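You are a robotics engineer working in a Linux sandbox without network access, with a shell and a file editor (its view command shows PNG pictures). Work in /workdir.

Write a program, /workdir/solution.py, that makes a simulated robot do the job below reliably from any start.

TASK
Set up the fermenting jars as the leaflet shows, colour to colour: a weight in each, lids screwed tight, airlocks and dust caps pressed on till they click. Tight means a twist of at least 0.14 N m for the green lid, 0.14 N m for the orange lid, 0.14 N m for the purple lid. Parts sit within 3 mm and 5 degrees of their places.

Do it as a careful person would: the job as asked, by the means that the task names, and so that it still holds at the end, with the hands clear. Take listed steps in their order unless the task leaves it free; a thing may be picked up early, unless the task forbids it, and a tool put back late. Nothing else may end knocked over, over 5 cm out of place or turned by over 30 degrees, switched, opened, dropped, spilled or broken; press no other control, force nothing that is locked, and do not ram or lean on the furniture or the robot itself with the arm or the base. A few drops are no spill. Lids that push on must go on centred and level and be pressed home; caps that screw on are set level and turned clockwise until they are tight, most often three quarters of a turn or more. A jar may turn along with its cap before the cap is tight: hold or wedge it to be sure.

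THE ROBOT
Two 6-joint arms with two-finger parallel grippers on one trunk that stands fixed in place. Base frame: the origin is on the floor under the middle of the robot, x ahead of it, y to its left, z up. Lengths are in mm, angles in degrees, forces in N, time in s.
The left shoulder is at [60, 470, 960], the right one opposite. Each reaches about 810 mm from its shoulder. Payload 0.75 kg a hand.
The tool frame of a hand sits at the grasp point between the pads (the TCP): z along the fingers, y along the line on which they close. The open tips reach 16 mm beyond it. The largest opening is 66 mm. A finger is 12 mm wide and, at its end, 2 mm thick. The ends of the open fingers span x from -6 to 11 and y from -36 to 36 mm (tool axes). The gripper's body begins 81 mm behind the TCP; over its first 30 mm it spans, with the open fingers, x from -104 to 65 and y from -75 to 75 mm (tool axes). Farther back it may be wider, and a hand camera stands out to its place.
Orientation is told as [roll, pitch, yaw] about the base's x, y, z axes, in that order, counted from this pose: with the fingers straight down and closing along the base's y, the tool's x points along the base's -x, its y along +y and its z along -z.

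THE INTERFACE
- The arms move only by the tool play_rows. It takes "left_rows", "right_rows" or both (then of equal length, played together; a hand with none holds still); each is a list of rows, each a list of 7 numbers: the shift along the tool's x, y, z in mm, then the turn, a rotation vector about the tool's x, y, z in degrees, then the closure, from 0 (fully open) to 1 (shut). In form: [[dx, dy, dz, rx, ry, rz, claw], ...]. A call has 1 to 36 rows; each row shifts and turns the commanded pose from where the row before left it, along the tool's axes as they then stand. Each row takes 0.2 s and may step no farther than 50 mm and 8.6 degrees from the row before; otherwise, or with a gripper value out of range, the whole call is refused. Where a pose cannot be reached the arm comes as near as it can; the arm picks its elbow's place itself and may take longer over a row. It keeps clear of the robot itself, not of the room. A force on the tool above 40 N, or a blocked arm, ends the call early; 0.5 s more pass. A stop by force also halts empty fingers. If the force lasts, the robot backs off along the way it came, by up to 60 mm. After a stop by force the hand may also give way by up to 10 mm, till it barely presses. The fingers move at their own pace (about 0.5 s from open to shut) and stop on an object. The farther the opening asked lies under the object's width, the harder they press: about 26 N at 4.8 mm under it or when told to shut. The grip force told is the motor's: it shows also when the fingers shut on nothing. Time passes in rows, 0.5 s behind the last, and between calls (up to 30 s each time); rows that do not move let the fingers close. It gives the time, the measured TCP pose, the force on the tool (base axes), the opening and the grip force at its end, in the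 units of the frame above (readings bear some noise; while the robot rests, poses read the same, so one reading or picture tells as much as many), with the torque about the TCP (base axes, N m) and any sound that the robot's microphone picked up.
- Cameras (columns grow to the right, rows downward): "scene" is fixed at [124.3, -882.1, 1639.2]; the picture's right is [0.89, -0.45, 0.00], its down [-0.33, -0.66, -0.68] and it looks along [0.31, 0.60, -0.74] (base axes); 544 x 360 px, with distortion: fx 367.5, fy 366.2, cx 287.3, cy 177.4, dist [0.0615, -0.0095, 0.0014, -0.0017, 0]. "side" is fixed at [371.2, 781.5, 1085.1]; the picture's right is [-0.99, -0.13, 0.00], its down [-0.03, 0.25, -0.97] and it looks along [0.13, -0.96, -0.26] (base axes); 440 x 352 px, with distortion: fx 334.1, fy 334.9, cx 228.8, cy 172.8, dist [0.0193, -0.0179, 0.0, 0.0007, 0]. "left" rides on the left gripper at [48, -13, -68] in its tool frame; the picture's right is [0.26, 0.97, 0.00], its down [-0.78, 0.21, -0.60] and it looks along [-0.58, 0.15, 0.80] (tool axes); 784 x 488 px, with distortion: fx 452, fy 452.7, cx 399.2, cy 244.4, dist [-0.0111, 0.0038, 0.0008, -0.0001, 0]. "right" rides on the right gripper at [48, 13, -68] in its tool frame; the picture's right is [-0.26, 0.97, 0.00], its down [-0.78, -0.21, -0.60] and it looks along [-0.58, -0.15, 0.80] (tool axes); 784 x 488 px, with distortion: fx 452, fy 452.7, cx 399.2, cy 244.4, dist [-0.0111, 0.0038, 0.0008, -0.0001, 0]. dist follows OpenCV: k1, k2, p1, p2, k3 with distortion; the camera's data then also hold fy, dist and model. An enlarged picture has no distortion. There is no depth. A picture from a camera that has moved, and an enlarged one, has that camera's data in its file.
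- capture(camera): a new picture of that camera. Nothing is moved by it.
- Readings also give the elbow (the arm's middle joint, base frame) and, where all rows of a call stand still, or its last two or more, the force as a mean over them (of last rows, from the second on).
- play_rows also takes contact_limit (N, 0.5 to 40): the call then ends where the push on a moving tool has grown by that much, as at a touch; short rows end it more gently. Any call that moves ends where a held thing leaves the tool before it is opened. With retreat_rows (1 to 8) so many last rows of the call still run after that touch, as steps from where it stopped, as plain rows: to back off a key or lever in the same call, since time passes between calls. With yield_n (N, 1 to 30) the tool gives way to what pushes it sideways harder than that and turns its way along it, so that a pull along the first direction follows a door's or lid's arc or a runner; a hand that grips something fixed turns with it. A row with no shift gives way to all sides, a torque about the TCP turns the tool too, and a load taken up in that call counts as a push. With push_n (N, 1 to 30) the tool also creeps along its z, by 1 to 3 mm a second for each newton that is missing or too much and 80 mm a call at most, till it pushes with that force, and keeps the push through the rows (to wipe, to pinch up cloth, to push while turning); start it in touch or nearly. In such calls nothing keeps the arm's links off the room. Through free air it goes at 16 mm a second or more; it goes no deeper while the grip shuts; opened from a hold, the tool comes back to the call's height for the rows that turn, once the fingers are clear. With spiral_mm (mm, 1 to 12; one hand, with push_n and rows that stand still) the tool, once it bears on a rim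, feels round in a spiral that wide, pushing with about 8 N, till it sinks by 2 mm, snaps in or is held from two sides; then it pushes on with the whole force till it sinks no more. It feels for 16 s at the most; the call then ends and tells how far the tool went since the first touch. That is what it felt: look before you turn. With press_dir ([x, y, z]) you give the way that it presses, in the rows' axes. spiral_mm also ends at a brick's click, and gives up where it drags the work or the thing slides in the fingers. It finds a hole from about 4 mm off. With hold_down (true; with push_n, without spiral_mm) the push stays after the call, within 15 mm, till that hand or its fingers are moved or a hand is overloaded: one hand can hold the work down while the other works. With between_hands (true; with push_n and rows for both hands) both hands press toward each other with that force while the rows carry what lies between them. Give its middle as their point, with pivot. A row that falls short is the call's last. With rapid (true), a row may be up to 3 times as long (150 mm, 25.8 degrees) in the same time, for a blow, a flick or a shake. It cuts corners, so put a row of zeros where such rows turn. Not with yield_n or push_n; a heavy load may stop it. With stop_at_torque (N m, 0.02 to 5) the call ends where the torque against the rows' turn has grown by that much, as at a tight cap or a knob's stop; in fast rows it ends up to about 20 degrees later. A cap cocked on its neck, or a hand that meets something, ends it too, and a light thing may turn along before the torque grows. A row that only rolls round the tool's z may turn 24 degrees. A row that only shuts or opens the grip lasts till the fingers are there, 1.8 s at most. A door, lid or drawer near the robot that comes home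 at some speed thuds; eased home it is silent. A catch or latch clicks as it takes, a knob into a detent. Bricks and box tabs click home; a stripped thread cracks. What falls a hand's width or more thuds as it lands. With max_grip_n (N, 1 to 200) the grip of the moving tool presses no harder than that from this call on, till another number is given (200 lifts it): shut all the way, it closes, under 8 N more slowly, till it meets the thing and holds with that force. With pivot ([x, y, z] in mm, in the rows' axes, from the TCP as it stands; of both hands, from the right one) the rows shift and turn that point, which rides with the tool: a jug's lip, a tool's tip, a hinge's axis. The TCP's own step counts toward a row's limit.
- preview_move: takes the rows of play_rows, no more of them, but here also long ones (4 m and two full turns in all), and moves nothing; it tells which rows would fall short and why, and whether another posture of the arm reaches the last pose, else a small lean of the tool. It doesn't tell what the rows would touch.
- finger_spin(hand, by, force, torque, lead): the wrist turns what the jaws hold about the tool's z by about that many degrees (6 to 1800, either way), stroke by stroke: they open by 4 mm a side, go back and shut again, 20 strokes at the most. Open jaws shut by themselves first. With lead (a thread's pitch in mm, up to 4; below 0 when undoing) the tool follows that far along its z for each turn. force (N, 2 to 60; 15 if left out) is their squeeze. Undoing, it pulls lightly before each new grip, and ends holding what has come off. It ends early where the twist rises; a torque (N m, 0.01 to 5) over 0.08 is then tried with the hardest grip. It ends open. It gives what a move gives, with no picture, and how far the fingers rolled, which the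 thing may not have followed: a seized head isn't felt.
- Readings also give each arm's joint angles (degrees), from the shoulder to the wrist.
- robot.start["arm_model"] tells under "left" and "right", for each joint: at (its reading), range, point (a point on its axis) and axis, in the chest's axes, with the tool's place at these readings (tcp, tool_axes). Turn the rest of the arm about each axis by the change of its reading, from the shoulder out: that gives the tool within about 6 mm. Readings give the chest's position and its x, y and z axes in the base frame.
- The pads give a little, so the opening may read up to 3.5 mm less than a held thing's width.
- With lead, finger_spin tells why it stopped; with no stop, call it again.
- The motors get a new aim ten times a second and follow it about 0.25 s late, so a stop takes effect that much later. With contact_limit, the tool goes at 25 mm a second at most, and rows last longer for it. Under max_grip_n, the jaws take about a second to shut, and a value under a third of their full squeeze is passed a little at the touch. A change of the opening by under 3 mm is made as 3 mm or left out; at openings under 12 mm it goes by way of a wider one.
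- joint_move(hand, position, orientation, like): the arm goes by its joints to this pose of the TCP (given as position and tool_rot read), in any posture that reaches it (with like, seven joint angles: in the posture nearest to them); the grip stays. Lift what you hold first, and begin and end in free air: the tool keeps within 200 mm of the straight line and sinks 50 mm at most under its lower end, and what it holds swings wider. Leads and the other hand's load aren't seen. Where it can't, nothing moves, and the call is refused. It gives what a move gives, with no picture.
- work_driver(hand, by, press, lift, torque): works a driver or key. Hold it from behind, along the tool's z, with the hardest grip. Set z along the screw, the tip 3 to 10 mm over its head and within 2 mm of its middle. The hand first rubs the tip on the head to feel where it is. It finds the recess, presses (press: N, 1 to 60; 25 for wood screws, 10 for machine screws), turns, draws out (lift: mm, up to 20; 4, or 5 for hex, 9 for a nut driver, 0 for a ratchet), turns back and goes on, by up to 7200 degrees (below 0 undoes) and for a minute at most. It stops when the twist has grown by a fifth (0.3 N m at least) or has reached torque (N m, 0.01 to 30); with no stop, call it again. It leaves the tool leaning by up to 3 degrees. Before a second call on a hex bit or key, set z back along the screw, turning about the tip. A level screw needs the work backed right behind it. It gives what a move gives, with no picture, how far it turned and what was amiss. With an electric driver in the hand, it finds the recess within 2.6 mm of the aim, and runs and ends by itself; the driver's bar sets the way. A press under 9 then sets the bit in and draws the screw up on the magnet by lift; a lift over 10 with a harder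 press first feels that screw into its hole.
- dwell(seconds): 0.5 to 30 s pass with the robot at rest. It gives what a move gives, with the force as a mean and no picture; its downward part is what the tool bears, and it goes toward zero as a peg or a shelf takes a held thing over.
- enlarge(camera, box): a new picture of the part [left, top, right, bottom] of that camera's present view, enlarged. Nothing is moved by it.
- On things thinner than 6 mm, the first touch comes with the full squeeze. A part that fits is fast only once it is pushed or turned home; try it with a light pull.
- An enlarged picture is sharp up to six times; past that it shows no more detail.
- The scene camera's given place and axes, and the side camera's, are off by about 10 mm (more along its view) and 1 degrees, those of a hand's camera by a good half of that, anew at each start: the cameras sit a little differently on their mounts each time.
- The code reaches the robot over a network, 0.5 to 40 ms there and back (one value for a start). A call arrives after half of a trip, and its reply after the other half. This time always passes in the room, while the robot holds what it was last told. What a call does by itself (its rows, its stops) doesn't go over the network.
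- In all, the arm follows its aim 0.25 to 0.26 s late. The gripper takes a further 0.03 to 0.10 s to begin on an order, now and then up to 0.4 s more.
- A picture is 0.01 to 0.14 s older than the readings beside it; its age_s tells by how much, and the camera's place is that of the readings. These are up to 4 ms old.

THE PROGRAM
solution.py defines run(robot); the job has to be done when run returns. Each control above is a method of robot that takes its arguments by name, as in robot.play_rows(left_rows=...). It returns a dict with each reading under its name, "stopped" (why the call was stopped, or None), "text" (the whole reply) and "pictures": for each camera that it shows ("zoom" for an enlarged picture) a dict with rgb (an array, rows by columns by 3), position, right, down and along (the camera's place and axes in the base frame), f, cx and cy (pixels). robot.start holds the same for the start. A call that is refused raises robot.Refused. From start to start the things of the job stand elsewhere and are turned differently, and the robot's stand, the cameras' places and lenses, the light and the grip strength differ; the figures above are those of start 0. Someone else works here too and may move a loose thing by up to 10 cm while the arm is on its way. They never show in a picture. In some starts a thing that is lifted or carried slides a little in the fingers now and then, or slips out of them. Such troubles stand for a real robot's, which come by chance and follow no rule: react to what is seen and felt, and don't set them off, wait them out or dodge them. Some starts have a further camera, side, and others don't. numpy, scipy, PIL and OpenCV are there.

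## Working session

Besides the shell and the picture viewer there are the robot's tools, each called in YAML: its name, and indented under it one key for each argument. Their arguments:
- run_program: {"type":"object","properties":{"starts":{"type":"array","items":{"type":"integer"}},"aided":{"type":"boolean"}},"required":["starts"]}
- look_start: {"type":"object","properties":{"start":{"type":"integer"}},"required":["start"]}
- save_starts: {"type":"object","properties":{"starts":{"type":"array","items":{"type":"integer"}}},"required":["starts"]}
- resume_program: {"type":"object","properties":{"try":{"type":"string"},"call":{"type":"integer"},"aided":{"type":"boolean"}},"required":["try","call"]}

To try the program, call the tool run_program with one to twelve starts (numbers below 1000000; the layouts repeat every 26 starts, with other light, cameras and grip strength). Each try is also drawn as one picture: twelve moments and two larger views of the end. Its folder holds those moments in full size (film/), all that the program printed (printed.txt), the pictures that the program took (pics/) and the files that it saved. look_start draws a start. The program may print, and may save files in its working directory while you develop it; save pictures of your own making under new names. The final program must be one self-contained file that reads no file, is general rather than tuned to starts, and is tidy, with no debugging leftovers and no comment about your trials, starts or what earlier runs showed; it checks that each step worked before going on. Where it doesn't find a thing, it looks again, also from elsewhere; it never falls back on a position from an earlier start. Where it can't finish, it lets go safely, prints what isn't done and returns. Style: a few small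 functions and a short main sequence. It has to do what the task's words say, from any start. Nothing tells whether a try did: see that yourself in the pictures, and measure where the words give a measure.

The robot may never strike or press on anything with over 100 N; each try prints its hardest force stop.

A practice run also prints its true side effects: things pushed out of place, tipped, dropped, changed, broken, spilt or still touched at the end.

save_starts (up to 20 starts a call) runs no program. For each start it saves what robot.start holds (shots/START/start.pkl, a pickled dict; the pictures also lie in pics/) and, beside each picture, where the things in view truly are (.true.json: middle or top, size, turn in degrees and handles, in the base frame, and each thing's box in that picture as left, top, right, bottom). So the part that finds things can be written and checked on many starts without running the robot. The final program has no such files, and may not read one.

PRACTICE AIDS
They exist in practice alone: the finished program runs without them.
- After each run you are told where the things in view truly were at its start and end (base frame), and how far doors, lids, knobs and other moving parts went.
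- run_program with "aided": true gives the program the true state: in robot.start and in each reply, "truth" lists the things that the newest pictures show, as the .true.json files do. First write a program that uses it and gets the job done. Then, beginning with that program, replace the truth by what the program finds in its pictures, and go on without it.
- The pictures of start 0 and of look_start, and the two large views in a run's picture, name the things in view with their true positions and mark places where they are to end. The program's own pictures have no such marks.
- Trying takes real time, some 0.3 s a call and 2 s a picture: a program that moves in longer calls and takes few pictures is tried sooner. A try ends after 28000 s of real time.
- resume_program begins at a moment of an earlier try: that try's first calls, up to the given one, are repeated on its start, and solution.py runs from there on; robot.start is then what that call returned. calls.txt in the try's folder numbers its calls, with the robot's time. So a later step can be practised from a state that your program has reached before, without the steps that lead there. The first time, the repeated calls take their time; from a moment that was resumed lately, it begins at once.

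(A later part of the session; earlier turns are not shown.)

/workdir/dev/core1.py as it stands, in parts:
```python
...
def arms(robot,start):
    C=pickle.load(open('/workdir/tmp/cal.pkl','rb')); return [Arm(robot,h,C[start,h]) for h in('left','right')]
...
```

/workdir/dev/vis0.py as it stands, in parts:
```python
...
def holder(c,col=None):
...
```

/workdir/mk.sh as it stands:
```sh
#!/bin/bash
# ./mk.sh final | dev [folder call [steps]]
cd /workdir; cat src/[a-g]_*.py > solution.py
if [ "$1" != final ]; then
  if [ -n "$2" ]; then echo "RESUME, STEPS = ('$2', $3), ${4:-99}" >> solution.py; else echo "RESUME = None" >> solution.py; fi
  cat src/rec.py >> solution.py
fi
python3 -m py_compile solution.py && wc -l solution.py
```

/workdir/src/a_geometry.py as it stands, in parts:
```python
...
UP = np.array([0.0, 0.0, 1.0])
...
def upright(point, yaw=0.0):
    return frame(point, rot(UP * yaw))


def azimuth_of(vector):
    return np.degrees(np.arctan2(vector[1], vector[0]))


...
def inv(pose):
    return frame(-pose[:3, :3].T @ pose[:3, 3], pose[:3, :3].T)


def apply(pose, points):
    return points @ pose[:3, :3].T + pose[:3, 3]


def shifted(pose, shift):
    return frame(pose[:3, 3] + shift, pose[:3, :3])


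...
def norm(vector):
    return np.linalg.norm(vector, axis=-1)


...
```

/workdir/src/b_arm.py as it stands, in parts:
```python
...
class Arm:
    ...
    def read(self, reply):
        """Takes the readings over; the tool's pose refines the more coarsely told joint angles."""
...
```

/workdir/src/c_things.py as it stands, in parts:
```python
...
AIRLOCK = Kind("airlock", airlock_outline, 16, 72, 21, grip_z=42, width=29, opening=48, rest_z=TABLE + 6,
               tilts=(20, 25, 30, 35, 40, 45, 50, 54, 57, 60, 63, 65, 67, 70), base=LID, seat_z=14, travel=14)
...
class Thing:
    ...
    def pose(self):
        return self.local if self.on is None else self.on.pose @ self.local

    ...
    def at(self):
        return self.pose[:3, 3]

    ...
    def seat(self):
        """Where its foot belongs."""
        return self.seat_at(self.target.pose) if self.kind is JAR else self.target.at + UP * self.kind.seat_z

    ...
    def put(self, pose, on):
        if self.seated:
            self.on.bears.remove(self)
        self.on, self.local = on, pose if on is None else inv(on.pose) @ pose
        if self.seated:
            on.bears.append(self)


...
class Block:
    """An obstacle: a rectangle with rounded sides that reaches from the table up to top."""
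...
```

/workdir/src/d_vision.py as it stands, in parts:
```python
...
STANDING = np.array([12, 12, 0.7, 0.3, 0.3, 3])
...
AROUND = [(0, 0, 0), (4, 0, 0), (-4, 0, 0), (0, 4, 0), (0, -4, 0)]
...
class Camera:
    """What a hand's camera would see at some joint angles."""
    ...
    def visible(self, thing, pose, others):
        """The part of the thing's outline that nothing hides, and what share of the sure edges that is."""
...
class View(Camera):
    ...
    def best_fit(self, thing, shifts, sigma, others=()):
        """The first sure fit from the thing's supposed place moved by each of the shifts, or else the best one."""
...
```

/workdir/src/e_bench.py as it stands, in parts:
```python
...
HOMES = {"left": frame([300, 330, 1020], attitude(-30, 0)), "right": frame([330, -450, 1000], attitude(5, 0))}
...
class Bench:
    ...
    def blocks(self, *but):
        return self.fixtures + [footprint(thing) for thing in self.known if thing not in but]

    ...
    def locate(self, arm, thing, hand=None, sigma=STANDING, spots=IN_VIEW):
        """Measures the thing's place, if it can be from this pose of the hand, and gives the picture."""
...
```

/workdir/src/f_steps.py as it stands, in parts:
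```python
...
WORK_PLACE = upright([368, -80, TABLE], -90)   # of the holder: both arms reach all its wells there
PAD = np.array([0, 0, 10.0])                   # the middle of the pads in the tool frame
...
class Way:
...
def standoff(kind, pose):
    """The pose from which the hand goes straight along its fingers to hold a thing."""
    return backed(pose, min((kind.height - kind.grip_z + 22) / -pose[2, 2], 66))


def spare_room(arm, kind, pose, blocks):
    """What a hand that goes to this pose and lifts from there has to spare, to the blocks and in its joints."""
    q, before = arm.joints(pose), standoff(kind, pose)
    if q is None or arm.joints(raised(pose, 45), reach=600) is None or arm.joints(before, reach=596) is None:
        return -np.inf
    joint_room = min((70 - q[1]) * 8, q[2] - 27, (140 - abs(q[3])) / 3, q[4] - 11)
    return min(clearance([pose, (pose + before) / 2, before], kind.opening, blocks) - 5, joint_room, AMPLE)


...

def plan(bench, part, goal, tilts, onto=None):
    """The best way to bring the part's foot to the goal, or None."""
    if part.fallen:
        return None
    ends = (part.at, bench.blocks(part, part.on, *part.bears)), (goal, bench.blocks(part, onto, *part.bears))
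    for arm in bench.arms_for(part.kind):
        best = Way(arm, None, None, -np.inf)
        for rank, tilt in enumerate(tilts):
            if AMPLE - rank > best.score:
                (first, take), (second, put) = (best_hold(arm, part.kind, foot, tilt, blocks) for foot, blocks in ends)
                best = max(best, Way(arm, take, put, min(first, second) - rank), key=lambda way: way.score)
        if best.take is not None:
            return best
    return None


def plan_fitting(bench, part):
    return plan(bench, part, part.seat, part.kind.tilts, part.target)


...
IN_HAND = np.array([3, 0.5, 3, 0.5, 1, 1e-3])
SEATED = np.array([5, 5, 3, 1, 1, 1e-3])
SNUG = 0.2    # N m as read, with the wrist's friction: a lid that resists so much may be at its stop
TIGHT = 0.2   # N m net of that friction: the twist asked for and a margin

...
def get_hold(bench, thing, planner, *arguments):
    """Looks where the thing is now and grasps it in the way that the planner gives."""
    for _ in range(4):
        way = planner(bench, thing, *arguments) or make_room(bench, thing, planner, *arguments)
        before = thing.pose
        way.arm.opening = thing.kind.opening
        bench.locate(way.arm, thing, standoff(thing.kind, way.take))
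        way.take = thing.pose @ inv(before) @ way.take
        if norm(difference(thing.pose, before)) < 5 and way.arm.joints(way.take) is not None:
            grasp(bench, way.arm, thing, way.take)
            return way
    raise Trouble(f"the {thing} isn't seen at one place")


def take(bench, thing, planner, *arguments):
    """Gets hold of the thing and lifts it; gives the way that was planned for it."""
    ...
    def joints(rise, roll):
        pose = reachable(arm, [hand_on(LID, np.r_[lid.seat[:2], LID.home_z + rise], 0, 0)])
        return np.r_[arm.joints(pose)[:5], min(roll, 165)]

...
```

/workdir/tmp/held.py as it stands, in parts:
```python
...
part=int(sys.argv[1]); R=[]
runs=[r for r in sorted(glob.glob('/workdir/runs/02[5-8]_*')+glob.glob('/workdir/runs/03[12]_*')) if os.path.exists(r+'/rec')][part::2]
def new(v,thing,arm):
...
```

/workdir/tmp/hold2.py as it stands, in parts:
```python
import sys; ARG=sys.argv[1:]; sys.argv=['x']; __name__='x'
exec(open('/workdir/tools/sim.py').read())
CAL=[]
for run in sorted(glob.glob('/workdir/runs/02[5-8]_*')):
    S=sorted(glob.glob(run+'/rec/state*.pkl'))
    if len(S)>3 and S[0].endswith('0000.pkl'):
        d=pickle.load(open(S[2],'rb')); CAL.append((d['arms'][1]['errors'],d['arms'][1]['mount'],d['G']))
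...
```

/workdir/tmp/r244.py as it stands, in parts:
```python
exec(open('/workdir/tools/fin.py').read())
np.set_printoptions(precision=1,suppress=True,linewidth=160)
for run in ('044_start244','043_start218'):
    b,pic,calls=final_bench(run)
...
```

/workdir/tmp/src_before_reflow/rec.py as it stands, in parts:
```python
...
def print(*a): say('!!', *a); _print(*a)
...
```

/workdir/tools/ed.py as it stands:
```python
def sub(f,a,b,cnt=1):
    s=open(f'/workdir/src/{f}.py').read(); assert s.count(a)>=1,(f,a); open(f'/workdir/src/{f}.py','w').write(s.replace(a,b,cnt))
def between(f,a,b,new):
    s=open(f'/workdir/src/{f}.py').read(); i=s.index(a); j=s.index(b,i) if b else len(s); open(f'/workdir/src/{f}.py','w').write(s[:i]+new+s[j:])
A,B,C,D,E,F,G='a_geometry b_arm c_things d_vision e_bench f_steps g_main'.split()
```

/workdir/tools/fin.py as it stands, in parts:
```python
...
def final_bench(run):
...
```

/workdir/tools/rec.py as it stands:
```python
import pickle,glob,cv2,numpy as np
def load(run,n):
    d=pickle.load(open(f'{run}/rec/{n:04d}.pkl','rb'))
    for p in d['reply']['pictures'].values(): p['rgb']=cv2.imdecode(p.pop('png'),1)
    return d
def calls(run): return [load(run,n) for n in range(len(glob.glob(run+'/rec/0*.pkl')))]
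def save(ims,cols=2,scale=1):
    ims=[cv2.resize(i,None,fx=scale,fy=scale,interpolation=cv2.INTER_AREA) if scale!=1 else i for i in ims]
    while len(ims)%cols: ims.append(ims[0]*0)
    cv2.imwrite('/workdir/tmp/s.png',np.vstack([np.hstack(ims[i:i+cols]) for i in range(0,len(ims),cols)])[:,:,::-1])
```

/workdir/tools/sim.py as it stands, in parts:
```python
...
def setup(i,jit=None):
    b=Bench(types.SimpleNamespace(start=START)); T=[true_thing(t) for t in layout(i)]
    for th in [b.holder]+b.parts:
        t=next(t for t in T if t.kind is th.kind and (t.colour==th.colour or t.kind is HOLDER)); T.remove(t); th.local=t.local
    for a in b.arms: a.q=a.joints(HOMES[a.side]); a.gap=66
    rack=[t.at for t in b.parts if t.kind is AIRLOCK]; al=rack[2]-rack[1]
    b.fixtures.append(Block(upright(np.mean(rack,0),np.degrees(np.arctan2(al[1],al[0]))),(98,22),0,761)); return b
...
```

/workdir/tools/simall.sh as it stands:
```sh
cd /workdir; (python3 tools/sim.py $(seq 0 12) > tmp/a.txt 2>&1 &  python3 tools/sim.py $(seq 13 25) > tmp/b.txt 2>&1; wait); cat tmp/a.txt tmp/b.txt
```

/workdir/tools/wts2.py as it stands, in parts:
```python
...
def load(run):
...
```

View /workdir/tmp/s.png

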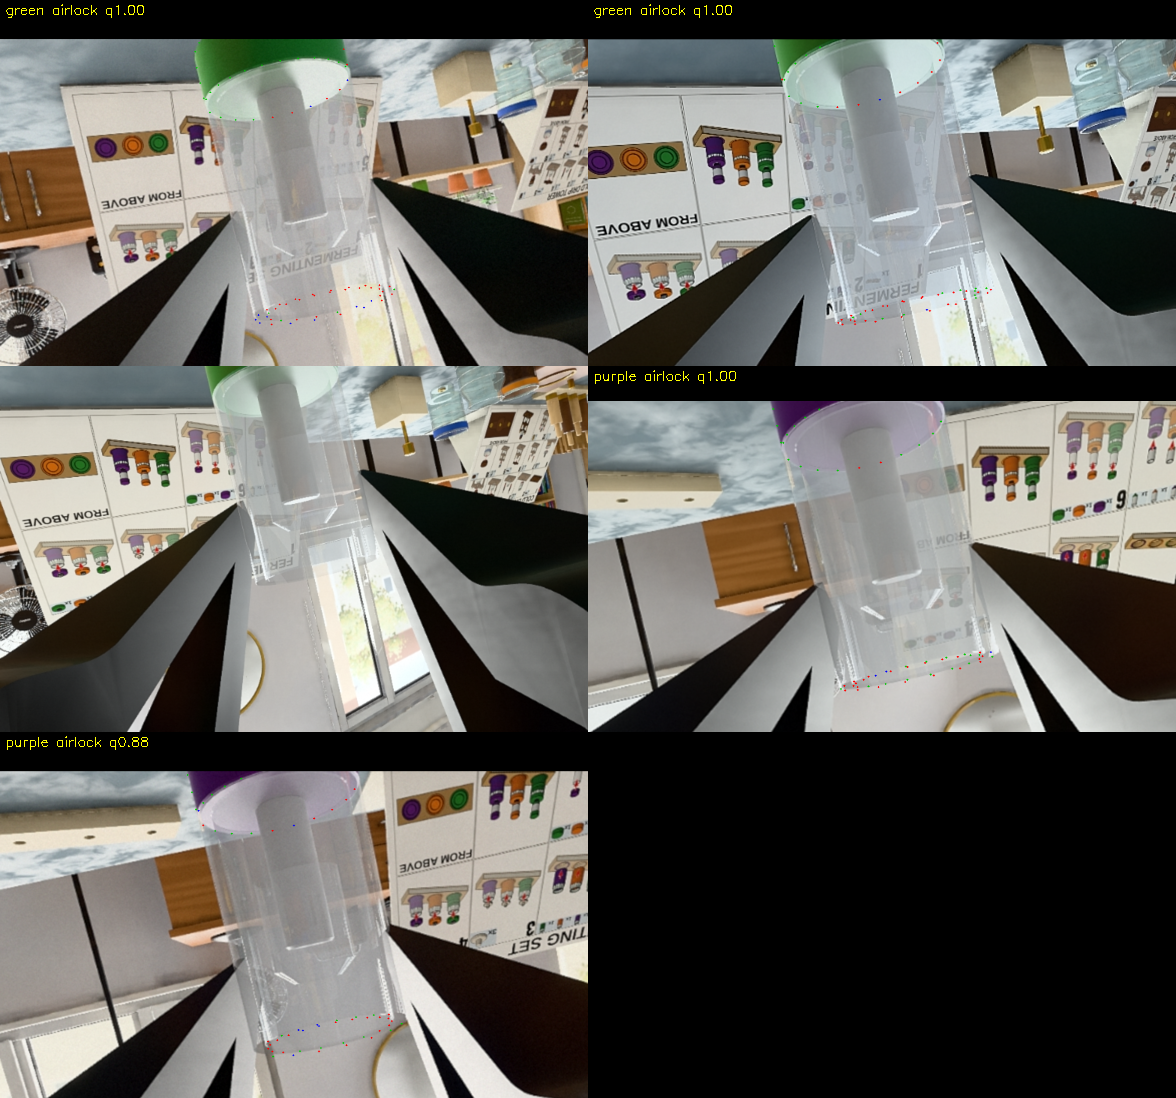

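```bash
cd /workdir && cp -r src bak/src_044 && python3 - <<'EOF'
import sys; sys.path.insert(0,'tools')
from ed import *
sub(F,'''def plan(bench, part, goal, tilts, onto=None):
    """The best way to bring the part's foot to the goal, or None."""
    if part.fallen:
        return None
    ends = (part.at, bench.blocks(part, part.on, *part.bears)), (goal, bench.blocks(part, onto, *part.bears))
''','''def plan(bench, part, goal, tilts, onto=None, higher=0):
    """The best way to bring the part's foot to the goal, holding it so much higher than usual; or None."""
    if part.fallen:
        return None
    ends = [(foot + UP * higher, bench.blocks(part, base, *part.bears))
            for foot, base in ((part.at, part.on), (goal, onto))]
''')
sub(F,'''    return plan(bench, part, part.seat, part.kind.tilts, part.target)
''','''    """A way to the part's seat. An airlock is held as low as it can be reached, so that its collar stays in view."""
    heights = (0, 6, 12) if part.kind is AIRLOCK else (0,)
    return next(filter(None, (plan(bench, part, part.seat, part.kind.tilts, part.target, by) for by in heights)), None)
''')
sub(F,"joint_room = min((70 - q[1]) * 8,","joint_room = min((69.7 - q[1]) * 8,")
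sub(F,'''SEATED = np.array([5, 5, 3, 1, 1, 1e-3])
''','''SEATED = np.array([5, 5, 3, 1, 1, 1e-3])
IN_RACK = np.array([1, 1, 0.7, 0.3, 0.3, 3])   # an airlock is seen edge-on there, which tells little of its distance
''')
sub(F,'''        bench.locate(way.arm, thing, standoff(thing.kind, way.take))
''','''        bench.locate(way.arm, thing, standoff(thing.kind, way.take), IN_RACK if thing.kind is AIRLOCK else STANDING)
''')
EOF
cat > tmp/hold3.py <<'EOF'
import sys; ARG=sys.argv[1:]; sys.argv=['x']; __name__='x'
exec(open('/workdir/tools/sim.py').read())
CAL=[]
for run in sorted(glob.glob('/workdir/runs/02[5-8]_*')+glob.glob('/workdir/runs/03[12]_*')):
    S=sorted(glob.glob(run+'/rec/state*.pkl'))
    if len(S)>3 and S[0].endswith('0000.pkl'):
        d=pickle.load(open(S[2],'rb'))
        if d['G'] is not None and not np.allclose(d['G'],np.eye(4)): CAL.append((d['arms'][1]['errors'],d['arms'][1]['mount'],d['G']))
print(len(CAL))
from collections import Counter
for a in ARG:
    i,c,out=a.split(','); i,out=int(i),float(out)
    T=Counter(); SH=[]; t0=time.time()
    for e,mount,Gm in CAL:
        b=setup(i); arm=b.arms[1]; arm.errors,arm.mount=e,mount; arm.q=arm.joints(HOMES['right'])
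        for t in b.known: t.local=shifted(inv(Gm)@t.local,np.array([out,0,0]))
        b.fixtures[-1].pose=shifted(inv(Gm)@b.fixtures[-1].pose,np.array([out,0,0])); b.holder.put(WORK_PLACE,None)
        for p in b.parts:
            if p.kind is AIRLOCK and p.colour==c: break
            p.put(upright(p.seat),p.target)
        way=plan_fitting(b,p)
        if way is None: T['none']+=1; continue
        T[f"{np.degrees(np.arccos(-way.take[2,2])):.0f}/{apply(way.take,PAD)[2]-p.at[2]-42:.0f}"]+=1
        p.put(arm.pose@inv(way.take)@p.pose,arm); SH.append(Camera(arm,arm.q,29).visible(p,p.pose,())[1])
    print(a,dict(sorted(T.items(),key=str)),'share',np.round(np.percentile(SH,[0,10,50]),2),round(time.time()-t0),'s',flush=True)
EOF
(OMP_NUM_THREADS=1 timeout 500 python3 tmp/hold3.py 10,purple,0 10,purple,4 10,purple,8 15,green,0 > tmp/a.txt 2>&1 & OMP_NUM_THREADS=1 timeout 500 python3 tmp/hold3.py 19,purple,0 19,purple,4 15,purple,0 8,purple,0 10,green,0 > tmp/b.txt 2>&1; wait); cat tmp/a.txt tmp/b.txt
```

```text
47
10,purple,0 {'54/5': 2, '57/8': 12, '60/10': 24, '63/10': 3, '65/11': 3, '65/17': 2, '67/11': 1} share [0.1  0.46 0.77] 19 s
10,purple,4 {'57/8': 4, '60/10': 8, '63/10': 20, '65/11': 4, '65/17': 2, '67/11': 3, '67/17': 4, '67/23': 1, '70/23': 1} share [0.   0.38 0.69] 21 s
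10,purple,8 {'60/10': 3, '63/10': 4, '63/16': 12, '65/11': 1, '65/17': 8, '65/23': 3, '67/11': 1, '67/17': 5, '70/11': 1, '70/17': 1, '70/23': 2, 'none': 6} share [0.   0.1  0.47] 36 s
15,green,0 {'50/2': 40, '54/5': 7} share [0.6  0.77 1.  ] 11 s
47
19,purple,0 {'54/5': 7, '57/8': 28, '60/10': 6, '63/10': 4, '65/11': 2} share [0.2  0.62 0.83] 14 s
19,purple,4 {'57/8': 7, '60/10': 25, '63/10': 7, '63/16': 3, '65/11': 1, '65/17': 1, '67/11': 1, '67/17': 2} share [0.1  0.44 0.73] 16 s
15,purple,0 {'54/5': 7, '57/8': 29, '60/10': 8, '63/10': 2, '65/11': 1} share [0.2  0.62 0.83] 14 s
8,purple,0 {'50/2': 7, '54/5': 28, '57/8': 10, '60/10': 2} share [0.4  0.67 1.  ] 11 s
10,green,0 {'50/2': 12, '54/5': 27, '57/8': 6, '63/10': 2} share [0.4 0.7 1. ] 20 s
```

```bash
cd /workdir && cat > tmp/r244b.py <<'EOF'
exec(open('/workdir/tools/fin.py').read())
np.set_printoptions(precision=1,suppress=True,linewidth=160)
for run in ('044_start244','043_start218'):
    b,pic,calls=final_bench(run); arm=b.arms[1]
    rack=[t.at for t in b.parts if t.kind is AIRLOCK]
    b.fixtures.append(Block(upright(np.mean(rack,0),azimuth_of(rack[2]-rack[1])),(98,22),0,761))
    b.holder.put(WORK_PLACE,None)
    for p in b.parts:
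        if p.kind is AIRLOCK and p.colour=='purple': break
        p.put(upright(p.seat),p.target)
    way=plan_fitting(b,p); print(run,'survey',p.at,'tilt',np.degrees(np.arccos(-way.take[2,2])).round(),'higher',(apply(way.take,PAD)[2]-p.at[2]-42).round(1),arm.joints(way.take),way.score)
    for c in calls[16:]:
        if not 480<c<620: continue
        v=pic(c,48)
        if v.arm is not arm or norm(v.pose[:3,3]-p.at)>230: continue
        print('  call',c,'tilt',np.degrees(np.arccos(-arm.pose[2,2])).round(),[(round(m.quality,2),m.pose[:3,3]-p.at) for m in (v.best_fit(p,AROUND,s,b.known) for s in (STANDING,IN_RACK))])
EOF
timeout 500 python3 tmp/r244b.py | sed 's/np.float64//g'
```

```text
044_start244 survey [ 798.6 -268.2  746. ] tilt 67.0 higher 16.8 [ 11.4  69.3  44.7  93.9  14.3 -96.9] -9.080640434946432
  call 508 tilt 60.0 [((0.97), array([-4.6, -0.1,  0.3])), ((0.97), array([-1.4,  0. , -0.5]))]
043_start218 survey [ 795.8 -268.8  745.9] tilt 67.0 higher 10.8 [ 18.1  69.4  46.  -99.2  14.2 107.6] -9.843542689258433
  call 484 tilt 57.0 [((0.96), array([-1.6,  1. ,  0.8])), ((0.96), array([-0.5,  1. ,  0.5]))]
  call 531 tilt 63.0 [((1.0), array([-2.5,  0.2, -0. ])), ((0.97), array([-1.6,  0.4, -0.2]))]
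```

```bash
cd /workdir && timeout 570 bash tools/simall.sh 2>&1 | cut -c1-30 | tr '\n' ';'; ./mk.sh final && cp solution.py bak/final_045.py && awk 'length>120' solution.py | wc -l
```

```text
0 ok 19s {'calls': 332, 'rows';1 ok 15s {'calls': 352, 'rows';2 ok 15s {'calls': 331, 'rows';3 ok 16s {'calls': 343, 'rows';4 ok 14s {'calls': 345, 'rows';5 ok 15s {'calls': 326, 'rows';6 ok 17s {'calls': 345, 'rows';7 ok 20s {'calls': 337, 'rows';8 ok 19s {'calls': 333, 'rows';9 ok 19s {'calls': 315, 'rows';10 ok 20s {'calls': 311, 'rows;11 ok 24s {'calls': 348, 'rows;12 ok 16s {'calls': 306, 'rows;13 ok 19s {'calls': 340, 'rows;14 ok 17s {'calls': 317, 'rows;15 ok 21s {'calls': 343, 'rows;16 ok 18s {'calls': 360, 'rows;17 ok 14s {'calls': 346, 'rows;18 ok 15s {'calls': 344, 'rows;19 ok 18s {'calls': 328, 'rows;20 ok 14s {'calls': 337, 'rows;21 ok 15s {'calls': 328, 'rows;22 ok 19s {'calls': 343, 'rows;23 ok 18s {'calls': 331, 'rows;24 ok 23s {'calls': 345, 'rows;25 ok 22s {'calls': 364, 'rows;1648 solution.py
0
```

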